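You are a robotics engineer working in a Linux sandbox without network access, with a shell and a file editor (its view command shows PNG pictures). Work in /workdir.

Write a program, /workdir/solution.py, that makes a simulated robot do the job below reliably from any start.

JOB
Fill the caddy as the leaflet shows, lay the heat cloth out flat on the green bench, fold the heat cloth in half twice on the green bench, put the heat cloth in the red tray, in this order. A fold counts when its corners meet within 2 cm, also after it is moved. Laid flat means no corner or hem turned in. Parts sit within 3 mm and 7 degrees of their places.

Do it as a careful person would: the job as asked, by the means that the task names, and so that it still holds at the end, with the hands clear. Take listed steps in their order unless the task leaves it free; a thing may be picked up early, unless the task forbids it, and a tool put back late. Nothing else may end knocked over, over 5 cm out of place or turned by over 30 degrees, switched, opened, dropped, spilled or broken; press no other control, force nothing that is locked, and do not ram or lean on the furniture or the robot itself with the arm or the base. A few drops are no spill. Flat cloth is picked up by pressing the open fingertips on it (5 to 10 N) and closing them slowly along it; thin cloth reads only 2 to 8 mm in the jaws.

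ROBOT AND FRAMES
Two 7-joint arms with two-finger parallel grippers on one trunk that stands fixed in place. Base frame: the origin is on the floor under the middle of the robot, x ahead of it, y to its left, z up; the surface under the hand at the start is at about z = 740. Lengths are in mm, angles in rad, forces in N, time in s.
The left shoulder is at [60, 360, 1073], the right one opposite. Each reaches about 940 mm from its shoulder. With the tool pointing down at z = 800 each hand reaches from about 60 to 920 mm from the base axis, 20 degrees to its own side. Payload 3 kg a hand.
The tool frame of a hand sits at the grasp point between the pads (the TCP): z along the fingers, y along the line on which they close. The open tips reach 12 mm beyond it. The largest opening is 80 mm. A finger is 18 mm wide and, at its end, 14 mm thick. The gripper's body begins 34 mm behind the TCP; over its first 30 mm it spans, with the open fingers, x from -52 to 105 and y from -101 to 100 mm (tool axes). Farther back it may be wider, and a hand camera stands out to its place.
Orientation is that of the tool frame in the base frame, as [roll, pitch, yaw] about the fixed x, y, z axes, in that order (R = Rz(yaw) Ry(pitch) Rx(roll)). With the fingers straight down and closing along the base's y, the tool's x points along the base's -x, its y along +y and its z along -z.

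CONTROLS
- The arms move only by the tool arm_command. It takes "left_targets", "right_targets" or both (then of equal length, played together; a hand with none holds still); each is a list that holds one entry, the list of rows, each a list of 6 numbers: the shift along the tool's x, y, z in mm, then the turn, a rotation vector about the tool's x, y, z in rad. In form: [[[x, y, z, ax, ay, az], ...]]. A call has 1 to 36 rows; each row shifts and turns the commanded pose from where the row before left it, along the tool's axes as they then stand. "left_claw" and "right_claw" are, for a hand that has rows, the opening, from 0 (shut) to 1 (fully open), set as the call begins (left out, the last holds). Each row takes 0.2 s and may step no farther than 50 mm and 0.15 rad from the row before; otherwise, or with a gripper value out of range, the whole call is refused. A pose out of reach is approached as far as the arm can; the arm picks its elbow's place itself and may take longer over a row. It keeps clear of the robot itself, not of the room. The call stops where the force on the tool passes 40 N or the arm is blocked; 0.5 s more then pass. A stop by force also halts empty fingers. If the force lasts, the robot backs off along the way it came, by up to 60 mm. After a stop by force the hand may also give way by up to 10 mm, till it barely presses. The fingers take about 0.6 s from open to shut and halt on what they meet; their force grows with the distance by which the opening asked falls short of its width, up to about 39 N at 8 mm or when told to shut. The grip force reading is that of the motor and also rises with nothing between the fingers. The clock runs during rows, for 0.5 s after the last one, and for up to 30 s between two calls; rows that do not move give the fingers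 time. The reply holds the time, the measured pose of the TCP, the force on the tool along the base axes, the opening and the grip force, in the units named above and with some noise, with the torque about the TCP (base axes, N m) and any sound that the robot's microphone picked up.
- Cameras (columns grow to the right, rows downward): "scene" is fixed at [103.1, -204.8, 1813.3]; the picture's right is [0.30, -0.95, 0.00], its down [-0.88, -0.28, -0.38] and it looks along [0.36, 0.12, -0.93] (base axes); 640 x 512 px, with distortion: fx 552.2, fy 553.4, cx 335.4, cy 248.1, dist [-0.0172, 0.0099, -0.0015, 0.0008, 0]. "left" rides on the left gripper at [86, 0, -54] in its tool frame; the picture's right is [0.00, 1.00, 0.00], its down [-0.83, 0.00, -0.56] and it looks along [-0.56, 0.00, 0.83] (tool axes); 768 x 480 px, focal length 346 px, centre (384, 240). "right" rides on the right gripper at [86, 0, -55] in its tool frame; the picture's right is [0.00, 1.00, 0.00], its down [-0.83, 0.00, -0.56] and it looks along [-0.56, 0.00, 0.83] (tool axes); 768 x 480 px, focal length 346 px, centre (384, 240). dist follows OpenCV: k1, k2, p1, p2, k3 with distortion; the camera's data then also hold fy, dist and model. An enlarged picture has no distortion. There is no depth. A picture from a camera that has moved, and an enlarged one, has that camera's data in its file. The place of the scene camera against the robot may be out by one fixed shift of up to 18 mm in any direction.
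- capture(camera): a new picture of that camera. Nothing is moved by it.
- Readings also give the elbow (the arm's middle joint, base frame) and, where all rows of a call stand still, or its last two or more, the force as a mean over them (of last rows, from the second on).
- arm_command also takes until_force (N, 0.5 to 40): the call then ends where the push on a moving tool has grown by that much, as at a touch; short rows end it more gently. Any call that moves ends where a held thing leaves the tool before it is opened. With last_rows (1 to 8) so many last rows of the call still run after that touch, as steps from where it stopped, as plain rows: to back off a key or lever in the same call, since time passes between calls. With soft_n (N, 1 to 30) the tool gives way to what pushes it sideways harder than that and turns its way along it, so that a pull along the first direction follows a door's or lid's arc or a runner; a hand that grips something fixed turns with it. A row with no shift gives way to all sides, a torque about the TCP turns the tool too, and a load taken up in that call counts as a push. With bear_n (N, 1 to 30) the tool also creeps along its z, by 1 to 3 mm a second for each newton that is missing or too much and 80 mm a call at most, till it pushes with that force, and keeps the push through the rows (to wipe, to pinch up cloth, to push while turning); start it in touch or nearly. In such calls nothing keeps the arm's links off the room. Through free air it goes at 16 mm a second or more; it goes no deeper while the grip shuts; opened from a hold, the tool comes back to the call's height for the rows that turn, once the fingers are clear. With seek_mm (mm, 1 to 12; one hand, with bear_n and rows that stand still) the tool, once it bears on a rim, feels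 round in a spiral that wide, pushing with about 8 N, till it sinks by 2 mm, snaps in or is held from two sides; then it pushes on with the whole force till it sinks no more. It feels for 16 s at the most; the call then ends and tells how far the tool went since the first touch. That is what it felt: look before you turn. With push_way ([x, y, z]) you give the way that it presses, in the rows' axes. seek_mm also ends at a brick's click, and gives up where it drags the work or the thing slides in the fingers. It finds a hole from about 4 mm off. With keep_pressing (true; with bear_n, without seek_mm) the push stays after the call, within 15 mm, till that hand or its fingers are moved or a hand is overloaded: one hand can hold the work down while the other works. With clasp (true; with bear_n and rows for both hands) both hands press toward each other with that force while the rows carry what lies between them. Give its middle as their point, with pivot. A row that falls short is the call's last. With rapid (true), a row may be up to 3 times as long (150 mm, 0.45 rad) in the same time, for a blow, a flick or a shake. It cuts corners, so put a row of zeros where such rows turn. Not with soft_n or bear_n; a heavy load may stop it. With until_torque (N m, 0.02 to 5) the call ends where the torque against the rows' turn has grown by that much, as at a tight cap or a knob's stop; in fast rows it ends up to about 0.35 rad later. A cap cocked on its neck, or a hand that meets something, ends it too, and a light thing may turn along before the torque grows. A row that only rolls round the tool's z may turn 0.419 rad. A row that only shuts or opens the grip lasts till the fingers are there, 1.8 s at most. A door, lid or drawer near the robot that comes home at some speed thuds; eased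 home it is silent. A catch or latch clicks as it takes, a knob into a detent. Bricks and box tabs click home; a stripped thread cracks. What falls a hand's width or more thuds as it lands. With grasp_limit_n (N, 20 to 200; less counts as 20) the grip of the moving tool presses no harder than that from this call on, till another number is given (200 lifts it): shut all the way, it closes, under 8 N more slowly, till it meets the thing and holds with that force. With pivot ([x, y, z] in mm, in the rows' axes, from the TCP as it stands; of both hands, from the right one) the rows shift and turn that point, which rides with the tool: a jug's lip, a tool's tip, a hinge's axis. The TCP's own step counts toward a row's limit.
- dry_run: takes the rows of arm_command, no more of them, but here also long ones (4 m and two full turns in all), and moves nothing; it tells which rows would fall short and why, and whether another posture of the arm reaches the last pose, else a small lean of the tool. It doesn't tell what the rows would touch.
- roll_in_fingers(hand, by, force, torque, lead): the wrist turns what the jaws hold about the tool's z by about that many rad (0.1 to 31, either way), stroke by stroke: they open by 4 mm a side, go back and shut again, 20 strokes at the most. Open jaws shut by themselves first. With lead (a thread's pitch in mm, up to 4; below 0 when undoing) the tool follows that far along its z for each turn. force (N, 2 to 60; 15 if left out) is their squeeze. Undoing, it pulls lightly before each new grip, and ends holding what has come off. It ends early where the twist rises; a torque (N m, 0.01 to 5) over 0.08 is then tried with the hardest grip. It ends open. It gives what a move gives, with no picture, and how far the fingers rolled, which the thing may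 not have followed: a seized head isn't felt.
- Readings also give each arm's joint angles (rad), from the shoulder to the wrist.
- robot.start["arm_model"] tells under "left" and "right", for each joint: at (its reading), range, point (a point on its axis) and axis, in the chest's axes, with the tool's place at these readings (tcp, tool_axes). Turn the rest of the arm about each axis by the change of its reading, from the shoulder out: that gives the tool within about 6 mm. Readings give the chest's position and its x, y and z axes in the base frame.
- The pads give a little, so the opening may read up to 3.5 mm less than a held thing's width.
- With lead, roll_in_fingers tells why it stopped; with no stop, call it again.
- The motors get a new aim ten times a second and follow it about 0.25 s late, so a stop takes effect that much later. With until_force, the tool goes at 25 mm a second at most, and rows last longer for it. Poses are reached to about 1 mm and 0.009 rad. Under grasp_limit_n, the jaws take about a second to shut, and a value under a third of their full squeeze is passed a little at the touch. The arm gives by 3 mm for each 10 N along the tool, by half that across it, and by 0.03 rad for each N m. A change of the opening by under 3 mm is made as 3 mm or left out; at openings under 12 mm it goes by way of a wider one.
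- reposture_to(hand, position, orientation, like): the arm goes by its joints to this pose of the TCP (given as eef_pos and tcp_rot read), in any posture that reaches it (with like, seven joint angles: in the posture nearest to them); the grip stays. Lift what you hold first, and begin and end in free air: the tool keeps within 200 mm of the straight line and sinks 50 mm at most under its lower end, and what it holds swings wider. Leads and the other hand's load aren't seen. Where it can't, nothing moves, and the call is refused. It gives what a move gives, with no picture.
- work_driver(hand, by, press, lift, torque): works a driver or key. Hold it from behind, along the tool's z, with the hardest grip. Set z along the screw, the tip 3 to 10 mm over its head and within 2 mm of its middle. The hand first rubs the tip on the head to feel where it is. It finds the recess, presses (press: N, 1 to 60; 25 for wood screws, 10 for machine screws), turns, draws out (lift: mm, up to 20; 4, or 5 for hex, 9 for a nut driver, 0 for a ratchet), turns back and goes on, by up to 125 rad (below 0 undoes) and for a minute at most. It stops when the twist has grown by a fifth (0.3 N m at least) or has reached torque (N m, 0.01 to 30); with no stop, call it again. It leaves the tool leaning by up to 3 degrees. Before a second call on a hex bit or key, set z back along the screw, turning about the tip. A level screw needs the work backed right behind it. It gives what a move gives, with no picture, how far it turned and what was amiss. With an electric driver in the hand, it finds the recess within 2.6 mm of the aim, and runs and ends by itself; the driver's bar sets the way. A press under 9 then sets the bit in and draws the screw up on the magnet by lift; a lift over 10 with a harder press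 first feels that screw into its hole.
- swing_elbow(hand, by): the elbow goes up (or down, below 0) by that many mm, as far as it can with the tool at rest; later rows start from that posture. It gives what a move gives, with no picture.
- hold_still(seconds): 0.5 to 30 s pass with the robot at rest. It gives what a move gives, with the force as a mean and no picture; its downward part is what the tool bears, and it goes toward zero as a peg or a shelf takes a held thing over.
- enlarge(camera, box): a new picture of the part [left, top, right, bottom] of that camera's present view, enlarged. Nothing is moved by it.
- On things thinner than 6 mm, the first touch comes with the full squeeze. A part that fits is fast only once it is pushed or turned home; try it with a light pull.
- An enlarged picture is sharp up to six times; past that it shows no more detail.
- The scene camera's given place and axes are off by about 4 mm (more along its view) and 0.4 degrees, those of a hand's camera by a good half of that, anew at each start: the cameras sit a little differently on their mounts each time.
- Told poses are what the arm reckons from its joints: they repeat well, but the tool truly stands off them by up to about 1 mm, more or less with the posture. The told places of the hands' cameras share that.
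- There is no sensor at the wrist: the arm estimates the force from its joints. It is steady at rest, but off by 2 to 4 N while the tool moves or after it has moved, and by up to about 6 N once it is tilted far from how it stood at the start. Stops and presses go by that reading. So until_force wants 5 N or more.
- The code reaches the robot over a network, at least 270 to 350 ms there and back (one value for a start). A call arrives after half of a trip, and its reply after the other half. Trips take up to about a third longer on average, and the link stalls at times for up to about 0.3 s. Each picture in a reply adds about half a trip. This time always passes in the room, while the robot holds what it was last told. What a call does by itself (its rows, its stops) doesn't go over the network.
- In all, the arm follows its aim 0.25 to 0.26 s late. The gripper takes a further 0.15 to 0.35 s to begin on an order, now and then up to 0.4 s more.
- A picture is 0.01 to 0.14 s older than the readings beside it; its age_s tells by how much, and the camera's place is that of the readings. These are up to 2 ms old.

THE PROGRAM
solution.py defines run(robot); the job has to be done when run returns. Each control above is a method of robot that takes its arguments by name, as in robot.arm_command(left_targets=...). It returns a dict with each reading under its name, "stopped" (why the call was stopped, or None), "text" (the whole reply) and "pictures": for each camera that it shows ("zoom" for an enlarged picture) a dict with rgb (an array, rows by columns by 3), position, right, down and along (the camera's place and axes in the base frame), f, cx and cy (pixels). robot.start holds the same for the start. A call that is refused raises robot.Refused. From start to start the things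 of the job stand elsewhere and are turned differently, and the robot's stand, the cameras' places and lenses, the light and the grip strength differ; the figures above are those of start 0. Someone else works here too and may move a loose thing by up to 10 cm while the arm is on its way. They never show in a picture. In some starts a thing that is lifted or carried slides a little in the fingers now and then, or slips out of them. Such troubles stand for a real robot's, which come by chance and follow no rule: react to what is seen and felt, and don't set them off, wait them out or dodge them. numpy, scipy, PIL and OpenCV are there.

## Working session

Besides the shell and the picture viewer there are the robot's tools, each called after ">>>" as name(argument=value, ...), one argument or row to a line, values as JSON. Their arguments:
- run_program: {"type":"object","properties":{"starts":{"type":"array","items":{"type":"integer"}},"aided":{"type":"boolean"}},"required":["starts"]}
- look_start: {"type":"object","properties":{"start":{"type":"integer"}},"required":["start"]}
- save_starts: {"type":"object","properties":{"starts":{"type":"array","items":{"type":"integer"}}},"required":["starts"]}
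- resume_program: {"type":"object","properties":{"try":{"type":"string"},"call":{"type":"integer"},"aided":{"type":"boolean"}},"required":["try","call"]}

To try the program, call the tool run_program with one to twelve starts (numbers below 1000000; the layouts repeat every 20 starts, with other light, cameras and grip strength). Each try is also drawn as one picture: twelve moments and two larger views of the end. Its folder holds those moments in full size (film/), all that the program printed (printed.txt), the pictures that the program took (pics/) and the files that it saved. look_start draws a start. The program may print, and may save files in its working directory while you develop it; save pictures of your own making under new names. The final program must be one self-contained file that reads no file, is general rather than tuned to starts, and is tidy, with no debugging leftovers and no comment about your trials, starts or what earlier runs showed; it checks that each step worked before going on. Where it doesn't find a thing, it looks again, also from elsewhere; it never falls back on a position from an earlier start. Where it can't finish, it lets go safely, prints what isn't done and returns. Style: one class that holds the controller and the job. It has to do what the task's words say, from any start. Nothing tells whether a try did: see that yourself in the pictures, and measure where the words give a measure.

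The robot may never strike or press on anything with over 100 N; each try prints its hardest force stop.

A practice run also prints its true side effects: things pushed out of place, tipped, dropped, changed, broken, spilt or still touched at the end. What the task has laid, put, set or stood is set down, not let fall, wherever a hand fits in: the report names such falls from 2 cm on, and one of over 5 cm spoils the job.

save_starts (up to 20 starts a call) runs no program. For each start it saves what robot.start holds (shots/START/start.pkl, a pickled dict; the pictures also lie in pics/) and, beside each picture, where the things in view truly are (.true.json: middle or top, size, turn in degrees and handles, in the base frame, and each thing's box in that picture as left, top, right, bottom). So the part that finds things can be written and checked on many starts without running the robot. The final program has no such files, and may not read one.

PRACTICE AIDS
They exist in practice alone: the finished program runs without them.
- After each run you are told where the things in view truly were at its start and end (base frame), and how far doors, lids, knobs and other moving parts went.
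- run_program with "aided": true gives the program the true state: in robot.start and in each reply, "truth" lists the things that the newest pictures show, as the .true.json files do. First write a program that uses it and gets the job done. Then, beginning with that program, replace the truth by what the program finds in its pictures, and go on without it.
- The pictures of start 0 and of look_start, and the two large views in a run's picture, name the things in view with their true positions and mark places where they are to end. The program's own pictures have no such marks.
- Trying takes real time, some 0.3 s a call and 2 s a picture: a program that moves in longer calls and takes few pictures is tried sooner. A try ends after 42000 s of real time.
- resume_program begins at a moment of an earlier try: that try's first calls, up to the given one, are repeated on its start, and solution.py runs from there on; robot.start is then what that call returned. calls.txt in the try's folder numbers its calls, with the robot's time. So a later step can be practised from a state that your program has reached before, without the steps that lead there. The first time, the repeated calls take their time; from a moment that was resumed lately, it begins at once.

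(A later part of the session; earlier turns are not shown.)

View /workdir/v/m.png

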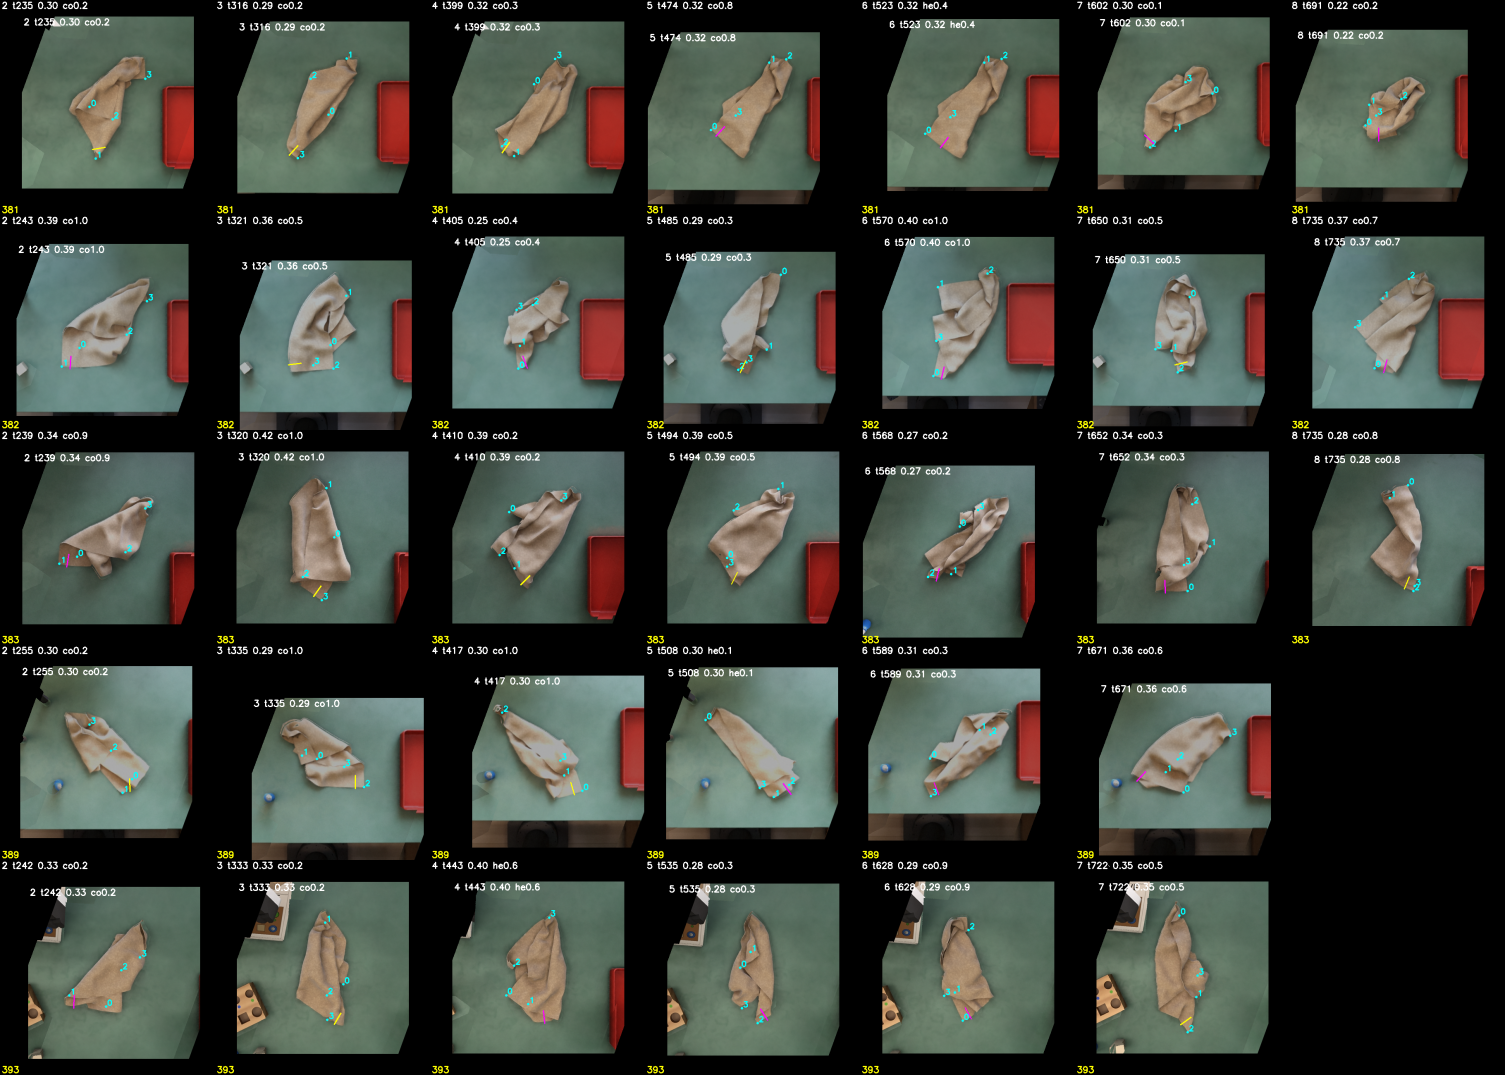

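```bash
cd /workdir && ls && wc -l src/*.py src/final/run.py && cat src/60_cloth.py
```

```text
__pycache__
bak
build.sh
data
dev
pics
runs
shots
solution.py
src
start0
v
   504 src/10_vision.py
   166 src/20_hand.py
   250 src/30_cloth_vision.py
   425 src/35_cloth_plans.py
   185 src/40_control.py
   328 src/50_caddy.py
   353 src/60_cloth.py
   206 src/70_fold.py
    19 src/final/run.py
  2436 total

    # ------------------------------------------------------------ handling the cloth

    def free_room(self, cells):
        """How far places are from the things on the bench and from its edge."""
        return np.minimum(self.room_at(cells), -gap(self.bench, cells))

    def spot_cloth(self):
        """The rough place of the cloth, from wide views."""
        cells = grid((150, -700), (1000, 700), 5)
        views = [self.look_from(place, 1230) for place in ((520, 150), (520, -80))]
        for view, thing in product(views, self.things()):
            hide(view, thing)
        mask = largest(heap(views, cells, self.bench))
        return cells[mask].mean(0) if mask.any() else self.tray[:2]

    def see_tray(self):
        """Measure the tray's place again, with the right camera; at first also that end of the bench."""
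        views = [self.look_from(self.tray[:2] + shift, 1230, hand='right') for shift in ((30, 250), (30, 0))]
        if self.tray_home is None:
            self.cameras['right'].cast = views[0].cast = views[1].cast = colour_cast(views)
            self.bench = box((0, 0, 0), (self.bench[:, 0].min(), find_bench(views)[:, 1].min()), self.bench.max(0))
        self.tray = find_tray(views, self.bench)

    def align_camera(self, hand):
        """Correct the place of a hand's camera, by looking down at the bench both ways round."""
        place = (SHOULDERS[hand][:2] + (420, 0)) * (1, 0.45)
        yaw = bearing(place - SHOULDERS[hand][:2])
        views = [self.look_from(place, 1230, 34, yaw + turn, hand=hand) for turn in (90, -90)]
        shift = mounting_shift(views, grid(place - 300, place + 300, 1.5))
        self.note('aligned', hand, shift)
        self.cameras[hand].error[:2] += shift

    def viewer(self, place):
        """The hand whose camera looks best at a place."""
        return 'left' if norm(place - self.tray[:2]) > 170 else 'right'

    def see_cloth(self, place):
        """The cloth from three places above it. Follows it if it is not where it was expected."""
        for _ in range(4):
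            hand = self.viewer(place)
            yaw = LOOKING[hand]
            views = [self.look_from(place + turned(offset, yaw), 1230, pitch, yaw, at(place, BENCH), 255, hand)
                     for *offset, pitch in ((150, -115, 46), (150, 115, 46), (20, 0, 34))]
            for view, thing in product(views, self.things()):
                hide(view, thing)
            cells = grid(place - 260, place + 260, 1.25)
            cloth = find_cloth(views, cells, gap(self.bench, cells) < -3)
            self.note('cloth', cloth and (cloth.centre, cloth.share))
            if cloth is None:
                place = self.spot_cloth()
                continue
            cloth.views = views
            middle = (cloth.outline.min(0) + cloth.outline.max(0)) / 2
            if norm(middle - place) < 20 or norm(cloth.outline - place).max() < 250:
                break
            place = middle
        if cloth is None:
            raise Unfinished('the cloth was not found')
        return cloth

    def has_cloth(self, hand):
        return 0.9 < self.width(hand) < 13

    def approach(self, plans):
        """Bring the open hands over the pinches of the first plan that the arms can follow.

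        Gives that plan, with the hands' way back.
        """
        for hand in SHOULDERS:
            self.park(hand)
        for plan in plans:
            paths = {hand: self.way(hand, self.pose(hand), raised(pose, 880), 960) for hand, pose in plan.poses.items()}
            rows, onward = self.steps(paths, 40), getattr(plan, 'paths', plan.poses)
            if hands_apart(rows) and self.can_follow(
                    {hand: np.vstack([paths[hand], pose, onward[hand]]) for hand, pose in plan.poses.items()}):
                plan.back = dict(zip(paths, self.steps(paths, 48)[::-1].swapaxes(0, 1)))
                if self.move(paths, opening={hand: pinch.opening for hand, pinch in plan.pinches.items()}, rest=1):
                    return plan
                for hand in SHOULDERS:
                    self.park(hand)
        return None

    def touch(self, poses, heights):
        """Lower hands over the cloth's heights to their poses on the bench, the last bit slowly."""
        def above(rises):
            return {hand: [pose + (0, 0, rise, 0, 0, 0) for rise in rises(hand)] for hand, pose in poses.items()}

        if not self.move(above(lambda hand: [8 + heights[hand]]), step=15):
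            return False
        self.move(above(lambda hand: [4, 2.8, 1.8, 0.8, 0, -0.6, -1.2]), step=4, until_force=25)
        return True

    def pinch(self, poses, heights, force=7):
        """Raise a ridge of cloth between the pressed fingertips, ease off and shut them on it.

        Gives the hands that then hold it.
        """
        if not self.touch(poses, heights):
            return []
        self.grip(poses, None, rows=3, bear_n=force)
        pressed = {hand: self.pose(hand) for hand in poses}
        self.grip(poses, np.clip(0.42 * min(map(self.width, poses)), 14, 20), rows=2, bear_n=force)
        rise = 2.0 if self.readings['stopped'] else 2 + 0.3 * force  # a stop takes the give out of the arms
        self.move({hand: pose + (0, 0, rise, 0, 0, 0) for hand, pose in pressed.items()}, step=4, rest=2)
        self.shut(poses)
        return [hand for hand in poses if self.has_cloth(hand)]

    def shut(self, hands):
        """Shut the fingers. Those that halt with little force get a new start."""
        for last in (False, False, True):
            self.grip(hands, 0, rows=2)
            self.note('pinch', [(h, self.pose(h)[2].round(1), self.width(h), self.readings[h + '_finger_force']) for h in hands])
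            hands = [hand for hand in hands if self.readings[hand + '_finger_force'] < 9]
            if last or not hands:
                break
            self.grip(hands, 13, rows=2)

    def undo_pinch(self, poses, opening):
        """Open the fingers and lift them a little. A ridge that they held is drawn flat again."""
        holding = {hand: pose for hand, pose in poses.items() if self.has_cloth(hand)}
        if holding:
            self.grip(holding, 13, rows=2)
            self.touch(holding, dict.fromkeys(holding, -4))
            self.grip(holding, None, rows=3, bear_n=7)
            self.grip(holding, opening, rows=2, bear_n=7)
        self.move({hand: self.pose(hand) + (0, 0, 20, 0, 0, 0) for hand in poses}, step=6)
        self.grip(poses, opening, rows=3)

    def release(self, hands, opening=36):
        """Let go of the cloth and rise from it slowly."""
        self.released = [self.pose(hand)[:2] for hand in hands]
        self.grip(hands, opening, rows=2)
        self.rise(hands)

    def rise(self, hands):
        self.move({hand: [self.pose(hand) + (0, 0, 15, 0, 0, 0)] for hand in hands}, step=5)
        self.move({hand: [raised(self.pose(hand), 900)] for hand in hands}, step=22)

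    def lift_cloth(self, paths):
        """Lift the cloth along the paths, slowly at first. False if it was lost or the way was barred."""
        return (self.move({hand: path[0] for hand, path in paths.items()}, step=22)
                and self.move({hand: path[1:] for hand, path in paths.items()}, rest=1)
                and all(map(self.has_cloth, paths)))

    def lead(self, paths, step, rest=0):
        """Lead the held cloth along paths. False if it was lost or the way was barred.

        A light grip may be reported as lost while the cloth is still between the fingers; then the move goes on.
        Where an arm falls short, it goes on with its elbow raised.
        """
        for _ in range(12):
            rows = self.steps(paths, step)
            if not all(map(self.has_cloth, paths)):
                break
            if self.move(paths, step=step, rest=rest):
                return True
            if 'out of reach' in self.readings['text']:
                for hand in paths:
                    self.raise_elbow(hand)
            elif 'left the tool' not in self.readings['text']:
                break
            reached = norm(rows - list(map(self.pose, paths))).sum(1).argmin()
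            paths = dict(zip(paths, rows[min(reached + 1, len(rows) - 1):].swapaxes(0, 1)))
        return False

    def lead_in_legs(self, paths, legs):
        """Lead the held cloth along paths, in legs of (poses, step, rest). False if it was lost or the way was barred."""
        ends = np.cumsum([leg[0] for leg in legs])
        return all(self.lead({hand: path[end - count:end] for hand, path in paths.items()}, step, rest)
                   for end, (count, step, rest) in zip(ends, legs))

    def shake(self, hands):
        """Shake the hanging cloth, so that folds which hold each other shut fall open."""
        swings = np.outer((0.5, -1, 1, -1, 1, -1, 0.5, 0), np.r_[50 * heading(self.square[2]), 0, 0, 0, 0])
        self.move({hand: self.pose(hand) + swings for hand in hands}, step=110, rest=8, rapid=True)

    def lay_with_both(self, hem_side, flip, bundled):
        """Stretch the cloth that hangs from both hands and lay it on the work square, turned over if asked.

        The pinched hem is on its far side (1) or its near one (-1).
        """
        def swing(place, height, span):
            return swinging_paths(self.poses(), [(*place, height, turn, span)])

        middle, turn = self.square[:2], self.square[2]
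        loose = self.move(swing(middle, HANG, 400 if bundled else CLOTH - 2 * INSET + 8), step=2.5, until_force=6)
        taut = station_of(self.poses())[4] - (0 if loose else 12)
        self.note('taut', taut, [(self.width(h), self.force(h)) for h in SHOULDERS])
        if bundled and self.move(swing(middle, HANG, taut - 15)):
            self.shake(SHOULDERS)
        if not all(map(self.has_cloth, SHOULDERS)):
            return
        hem = across(heading(turn)) * np.linspace(-CLOTH / 2, CLOTH / 2, 11)[:, None]
        way, spans = -hem_side if flip else hem_side, np.arange(taut, min(taut, 290) - 1, -50)
        for side, reach, aside, span, most in product((way, -way), range(124, 0, -12), (0, -20), spans, (430, 380)):
            ahead = heading(turn) * side
            end = placed((reach * side, aside), self.square)
            run = next((run for run in range(most, 330, -10) if self.room_at(end - ahead * run + hem).min() > 5), 330)
            start = swing(end - ahead * run, HANG - 15, span)
            paths = {hand: laying_path(hand, pose[:2], pose[3], -ahead * run, 1066, self.obstacles(), pose[4] * (span < 260))
                     for hand, pose in facing((*end, 900, turn, span)).items()}
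            if all(path is not None for path in paths.values()) and self.can_follow(
                    {hand: np.vstack([start[hand], path]) for hand, path in paths.items()}):
                self.note('lay', side, reach, run, aside, span, side != hem_side)
                if self.lead(start, 30):
                    self.lay(paths, side == hem_side)
                return

    def lay(self, paths, hem_ahead):
        """Let the hanging cloth come to rest at the start of the paths, lay it down along them, and let go.

        A pinched hem that is ahead would fall under the cloth. So it is drawn out and pressed flat.
        """
        if self.lead_in_legs(paths, ((1, 30, 3), (2, 20, 0), (3, 48, 0), (1, 10, 0))) and hem_ahead:
            self.note('laid', [self.width(h) for h in paths])
            ends = {hand: path[-1] - (0, 0, 5, 0, 0, 0) for hand, path in paths.items()}
            self.undo_pinch(ends, 54)
            self.grip(ends, 0, rows=2)
            if not any(map(self.has_cloth, paths)):
                self.move({hand: smoothing_path(end, unit((end - paths[hand][-2])[:2])) for hand, end in ends.items()},
                          step=4, until_force=25)
        if all(self.pose(hand)[2] < BENCH + 60 for hand in paths):
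            self.release(paths, 36 * any(map(self.has_cloth, paths)))

    def lay_with_one(self, hand):
        """Lift the cloth by one point, shake it and lay it across the work square. If that fails, let it sink there."""
        self.park(OTHER[hand])
        if self.lift_cloth(lifting_paths({hand: self.pose(hand)}, self.square)):
            self.shake([hand])
        middle, angles = self.square[:2], self.square[2] + np.array([45, -45, 20, -20, 0]) * (1 if hand == 'left' else -1)
        paths = (laying_path(hand, middle + heading(angle) * reach, angle, -(reach + 270) * heading(angle), 1210, self.obstacles())
                 for reach in range(220, 0, -30) for angle in angles)
        for path in islice((path for path in paths if path is not None and self.can_follow({hand: path})), 1):
            self.note('one', path[-1], path[0])
            self.lay({hand: path}, False)
        if self.has_cloth(hand):
            self.note('SINK')
            self.travel(hand, air_pose(hand, middle, BENCH + 50, self.pose(hand)[3]), 1000)
            self.release([hand])

    def put_cloth_down(self):
        """If the cloth is still held, lay it out with one hand."""
        holding = list(filter(self.has_cloth, SHOULDERS))
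        if holding:
            self.grip(holding, 0, rows=2)
            self.grip([OTHER[holding[-1]]], 50, rows=2)
            self.lay_with_one(holding[-1])

    def rub(self, cloth, spots, way):
        """Lead shut fingertips along a track over the cloth."""
        plan = self.approach(rubbing_plans(cloth, spots, way, self.obstacles()))
        if plan is None:
            return
        self.show(cloth, plan, 'rub')
        if self.touch(plan.poses, dict.fromkeys(plan.poses, 4)):
            self.move({plan.hand: plan.track}, step=4, until_force=25)
            self.note('rubstop', self.readings['stopped'])
        self.rise(plan.poses)
        self.move(plan.back)
        self.note('rubbed', self.truth())

    def relay(self, cloth, choices, flip=False):
        """Take the cloth by the pinches of one of the choices and lay it out, turned over if asked.

        Gives the pinches by which it was held, or None if it was left as it lay, since one missed.
        """
        choices = [(worth - 0.4 * sum(norm(pinch.place - spot) < 45 for pinch in pinches for spot in self.avoided), pinches)
                   for worth, pinches in choices]
        plan = self.approach(spreading_plans(choices, self.square, self.obstacles()))
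        if plan is None:
            raise Unfinished('the cloth is out of reach')
        self.show(cloth, plan, ('FLIP ' if flip else '') + ' '.join(f'{p.kind[:2]}{p.worth:.1f}' for h, p in sorted(plan.pinches.items())))
        self.note('kinds', {hand: pinch.kind for hand, pinch in plan.pinches.items()})
        hands = self.pinch(plan.poses, {hand: 0.6 * height_near(cloth, pose[:2], 25) for hand, pose in plan.poses.items()})
        if len(hands) < len(plan.poses) and not (hands and len(self.avoided) > 3):
            self.avoided += [pinch.place for hand, pinch in plan.pinches.items() if hand not in hands]
            self.undo_pinch(plan.poses, 36)
            self.rise(plan.poses)
            self.move(plan.back)
            return None
        if len(hands) == 2 and self.lift_cloth(plan.paths):
            *middle, _, angle, _ = station_of(plan.poses)
            self.lay_with_both(1 if (middle - cloth.centre) @ heading(angle) > 0 else -1, flip, self.released and cloth.share < 0.7)
        self.put_cloth_down()
        self.avoided = [self.pose(hand)[:2] for hand in hands if plan.pinches[hand].kind == 'hem']
        return plan.pinches

    def unfold(self, place, spread):
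        """Open a fold that went wrong and lies at a pose, by the top layer.

        It is taken farthest from the crease, or at most a spread nearer.
        """
        self.make_room()
        for deep in (1, 2, 1, 2):
            cloth = self.see_cloth(place[:2])
            holds = find_holds(cloth, deep)
            depths = [hold.place @ heading(place[2]) + 15 * (hold.angle > 125) for hold in holds]
            holds, self.avoided = [hold for hold, depth in zip(holds, depths) if depth < min(depths) + spread], []
            with suppress(Unfinished):
                if self.relay(cloth, hem_choices(cloth, holds)):
                    return

    def spread_cloth(self):
        """Lay the cloth out and rub it smooth till it lies flat.

        It is held by ever better holds, and at last by two corners. Where that opens nothing, two layers may
        have been held, and the next holds are deep. A steep tent is pressed open. What is turned in underneath is
        left to trail once more; if it stays, the cloth is laid the other side up, where it can be stroked open.
        """
        def tries(flaw):
            return [old for old in rubbed if norm(flaw.place - old.place) < 30 and flaw.way @ old.way > 0.3
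                    and max(flaw.lack, flaw.height) > 0.7 * max(old.lack, old.height)]

        def chances(flaw):
            if not flipped and (flat and flaw.lack < 7 and flaw.height < 14 if flaw.tent else flaw.height < 9):
                return 0
            return 1 if flat or flaw.lack < 5 else 3 if flaw.height > 11 else 2

        place, rubbed, hung, share, flip, flipped = self.spot_cloth(), [], 0, 0, False, False
        for _ in range(80):
            cloth = self.see_cloth(place)
            place, flaws = cloth.centre, find_flaws(cloth)
            self.note('flaws', is_flat(cloth), [(f.place.round(), round(f.lack), round(f.height), round(f.thickness), 'T' * bool(f.tent), len(tries(f))) for f in flaws])
            worst = max(flaws, key=lambda flaw: flaw.lack, default=None)
            lack = worst.lack if worst else 0
            nearly = cloth.share > 0.8 and lack < 75
            flat = is_flat(cloth) and lack < 13 and all(flaw.height < 25 for flaw in flaws)
            due = [flaw for flaw in flaws if len(tries(flaw)) < chances(flaw)]
            if nearly and due and len(rubbed) < 12 and (hung or flat):
                flaw = min(due, key=lambda flaw: len(tries(flaw)))
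                flaw.stroked = not tries(flaw)[-1].stroked if tries(flaw) and flipped else flip or not flaw.tent
                self.rub(cloth, stroking(flaw) if flaw.stroked else pressing(flaw), flaw.way)
                rubbed.append(flaw)
            elif flat:
                self.show(cloth, None, 'FLAT')
                return cloth
            else:
                pressed_in = bool(worst and tries(worst) and (lack < 30 or worst.height < 12))
                flip = nearly and hung + pressed_in > 1
                bundled = cloth.share < 0.45 and self.released
                deep = abs(cloth.share - share) < 0.04 and share < 0.7 and not bundled
                holds = find_holds(cloth, deep)
                for hold in holds:
                    hold.worth *= 0.75 if nearly and lack > 9 and (hold.place - worst.place) @ worst.way > -60 else 1
                    hold.vain = cloth.share < 0.7 and any(norm(hold.place - spot) < 55 for spot in self.released)
                pinches = self.relay(cloth, bundle_choices(cloth, holds, self.released) if bundled else hem_choices(cloth, holds), flip)
                if pinches:
                    corners = [pinch.place for pinch in pinches.values() if pinch.kind == 'corner']
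                    wide = len(corners) == 2 and norm(corners[0] - corners[1]) > 245 and cloth.share > 0.45
                    place, rubbed, hung = self.square[:2], [], 1 if flip else hung + (wide and not deep or nearly)
                    share, flipped = 0 if deep else cloth.share, flipped or flip
        raise Unfinished('the cloth could not be laid flat')
```

```bash
cd /workdir && cat src/70_fold.py src/final/run.py
```

```text
    # ------------------------------------------------------------ folding the cloth

    def halve(self, cloth):
        """Make the first fold: lift the cloth by its middle line and lay the hanging halves down together.

        Gives the pose at which it was laid, which points at the crease. None if it failed.
        """
        hands = list(SHOULDERS)
        held = unit(sum((place - cloth.centre for place in self.released), np.zeros(2)))
        plan = self.approach(halving_plans(find_middles(cloth)[0], held, self.free_room, self.obstacles()))
        self.show(cloth, plan, 'HALVE')
        if plan is None:
            self.relay(cloth, hem_choices(cloth, find_holds(cloth)))
            return None
        self.note('halve to', plan.place, self.mark('inner', plan.below))
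        if len(self.pinch(plan.poses, dict.fromkeys(hands, 4))) < 2:
            self.undo_pinch(plan.poses, 45)
            self.rise(hands)
            self.move(plan.back)
            return None
        if not self.lead_in_legs(plan.paths, ((1, 15, 0), (2, 25, 4), (2, 35, 0), (2, 18, 0))):
            self.put_cloth_down()
            return None
        self.grip(hands, 30, rows=2)
        self.move({hand: path[7] for hand, path in plan.paths.items()}, step=5)
        self.grip(hands, 0, rows=2)
        self.move({hand: path[8:] for hand, path in plan.paths.items()}, step=3)
        self.note('ironed', self.truth(), [self.width(h) for h in hands])
        self.release(hands, 14)
        return plan.place

    def loosen(self, hand):
        """Ease the grip on a ridge of cloth till it is light."""
        for _ in range(3):
            for opening in (12, 4.4):
                self.grip([hand], opening, rows=3)
                self.readings = self.robot.hold_still(seconds=1.5)
            self.note('soft', self.width(hand), self.readings[hand + '_finger_force'])
            if self.readings[hand + '_finger_force'] < 14:
                break

    def quarter(self, cloth, crease):
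        """Make the second fold, with one hand at the first crease, where a pinch takes both layers.

        The grip is light, so that the layers can settle on each other.
        It ends beside the tray's own place and points at it. Gives the plan, or None if it failed.
        """
        hands, (middle, inward) = ['right'], side_toward(cloth, crease)
        tracks = drawing_tracks(self.bench, self.tray_home, self.room_at)
        plan = self.approach(islice(quartering_plans(middle, inward, tracks, self.obstacles()), 60))
        self.show(cloth, plan, 'QUARTER')
        if plan is None:
            return None
        self.note('quarter to', plan.place, plan.poses['right'], plan.lay[0], self.mark('lower', plan.poses['right'][3] - plan.lay[-1][3] + plan.place[2], plan))
        for nearer, force in ((0, 7), (4, 9), (7, 7)):
            poses = {'right': plan.poses['right'] - np.r_[inward * nearer, 0, 0, 0, 0]}
            if self.pinch(poses, {'right': 10}, force) and 2.8 < self.width('right') < 6.5:
                break
            self.undo_pinch(poses, 42)
        else:
            self.rise(hands)
            return None
        self.loosen('right')
        legs = (2, 16, 0), (1, 25, 6), (len(plan.lay) - 13, 12, 2), (12, 15, 0), (5, 4, 3)
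        if not self.lead_in_legs(plan.paths, legs):
            self.put_cloth_down()
            return None
        self.stack(0)
        self.release(hands, 18)
        self.note('quartered', self.truth())
        return plan

    def in_tray(self, points):
        return np.abs(turned(points - self.tray[:2], -self.tray[2])).max() < 118

    def see_corner(self, corner, hand):
        """How ragged a loose corner of the folded cloth is, from straight above."""
        view = self.look_from(corner.place, 1230, 34, LOOKING[hand], at(corner.place, BENCH), 105, hand)
        for thing in self.things():
            hide(view, thing)
        self.note('ragged', self.nv, corner.place.round(), round(bearing(corner.way)), raggedness(view, corner, 4 * self.in_tray(corner.place)), corner.height)
        return raggedness(view, corner, 4 * self.in_tray(corner.place))

    def see_folded(self, place, layers, most, stroke=True):
        """The cloth that lies at a pose in so many layers, or None if a loose corner is more ragged than the most.

        Loose corners that stand up are first stroked down.
        """
        cloth = self.see_cloth(place[:2])
        self.report(cloth, 2 * CLOTH / layers, place[2])
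        if not is_oblong(cloth, 2 * CLOTH / layers):
            return None
        corners = loose_corners(cloth, place[2])
        curls = [corner for corner in corners if stroke and corner.height > 12]
        for curl in curls:
            flaw = Record(place=curl.place - curl.way * 8, way=curl.way, lack=12)
            self.rub(cloth, stroking(flaw) + (0, 0, layers - 1), curl.way)
        if curls:
            return self.see_folded(place, layers, most, False)
        return cloth if all(self.see_corner(corner, self.viewer(place[:2])) < most for corner in corners) else None

    def stow(self, cloth, angle, twist):
        """Take the folded cloth by the fin at its closed corner, and draw it over the rim into the tray.

        First the tray is brought back, as far as it leaves room for the fingers.
        Gives the pose at which the cloth should then lie, which points at the closed corner.
        """
        corners = fit_quadrangle(cloth.outline)
        corner, outward = corners[(corners @ heading(angle)).argmax()], -side_toward(cloth, angle + twist)[1]
        angle = bearing(outward) - twist
        foot = corner - heading(angle - twist) * 19 - outward * 14
        self.note('fin', foot, 'corner', corner, 'angle', angle)
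        self.slide_tray(np.clip(self.tray_home[1] + 136 - min(corner[1], foot[1] + 46 * outward[1]), 0, 52))
        plan = self.approach(stowing_plans(foot, outward, angle, self.tray))
        self.show(cloth, plan, 'STOW')
        if plan is None:
            return np.append(cloth.centre, angle)
        pose, path = plan.poses['right'], plan.paths['right']
        if self.move({'right': pose + (0, 0, 25, 0, 0, 0)}, step=20) and self.move({'right': pose}, step=5, rest=2):
            for opening, back in ((24, 5), (13, 10)):
                self.move({'right': pose - np.r_[outward * back, 0, 0, 0, 0]}, step=3, opening=opening, rest=1)
            self.move({'right': plan.grip}, step=3, rest=1)
            self.shut(['right'])
            self.note('fin held', self.width('right'), self.truth())
        if self.has_cloth('right') and self.width('right') > 2.8:
            if self.move({'right': path[:-1]}, step=16) and self.has_cloth('right'):
                self.move({'right': path[-1]}, step=6, rest=1)
        self.note('drawn', self.width('right'), self.truth(), path[-1])
        end = self.pose('right')
        angle += end[3] - plan.grip[3]
        self.release(['right'], 18)
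        return np.append(end[:2] - heading(angle) * 95, angle)

    def slide_tray(self, aside):
        """Push the tray with the open fingers, till it stands so far to the right of its own place.

        They push its left wall, or, for a short way back, its right one from outside, leaning away from the hand rail.
        """
        for _ in range(3):
            shift = turned(self.tray_home[:2] - (0, aside) - self.tray[:2], -self.tray[2])[1]
            if abs(shift) < 9:
                return
            way, wall = np.sign(shift), -113 if shift > 0 and self.tray[1] > self.tray_home[1] - 65 else 113
            start, end, clear = (tool_pose(placed((0, wall - 11 * way + y), self.tray), BENCH + 26, self.tray[2] + 90,
                                           18 * (wall < 0)) for y in (-14 * way, shift, shift - 8 * way))
            for hand in SHOULDERS:
                self.park(hand)
            self.reach('right', raised(start, 830), 930, 70)
            if self.move({'right': start}, step=5, until_force=10):
                self.move({'right': [end, clear]}, step=8)
            self.rise(['right'])
            self.see_tray()
            self.note('tray', self.tray, self.tray_home, aside)

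    def make_room(self):
        """Slide the tray aside for a while, and choose where to spread the cloth."""
        self.slide_tray(90)
        self.square = work_square(self.free_room, self.obstacles())
        self.note('square', self.square, self.tray)

    def fold_and_stow(self, cloth):
        """Fold the flat cloth twice and put it in the tray. False as soon as a step has gone wrong."""
        place = self.halve(cloth)
        if place is None:
            return False
        cloth = self.see_folded(place, 2, 26, stroke=False)
        plan = cloth and self.quarter(cloth, place[2])
        if plan:
            place = plan.place
            for moves in range(3):
                cloth = self.see_folded(place, 4, 20, stroke=not moves)
                if cloth is None:
                    break
                if self.in_tray(cloth.outline):
                    return True
                if moves < 2:
                    place = self.stow(cloth, place[2], plan.twist)
        self.unfold(place, 20 if plan else 50)
        return False

    def tidy_cloth(self):
        """Spread the cloth, fold it twice and put it in the tray. After a mishap, spread it anew."""
        self.see_tray()
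        for hand in SHOULDERS:
            self.align_camera(hand)
        self.see_tray()
        self.tray_home = self.tray
        self.make_room()
        for attempt in range(8):
            self.note('ATTEMPT', attempt)
            cloth = self.spread_cloth()
            save_state(self)
            if self.fold_and_stow(cloth):
                return
        raise Unfinished('the cloth is not folded and in the tray')

    def clear_hands(self):
        """Set down whatever is still held, bring the tray back to its place, and take the hands away."""
        if self.square is not None:
            self.put_cloth_down()
            self.slide_tray(0)
        elif self.held and self.holds(self.held):
            self.set_down(self.held, self.pose('left')[4])
        for hand in SHOULDERS:
            self.park(hand)

    def work(self):
        """Do the steps of the job in their order. If one fails, say what is left undone."""
        steps = {'fill the caddy': self.fill_caddy, 'lay out, fold and put away the cloth': self.tidy_cloth}
        try:
            for name, step in list(steps.items()):
                step()
                del steps[name]
        except (Unfinished, self.robot.Refused) as trouble:
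            print(f'Not done: {"; ".join(steps)} ({trouble}).')
        finally:
            try:
                self.clear_hands()
            except (Unfinished, self.robot.Refused) as trouble:
                print(f'Not done: clear the hands ({trouble}).')


def run(robot):
    Job(robot).work()
```

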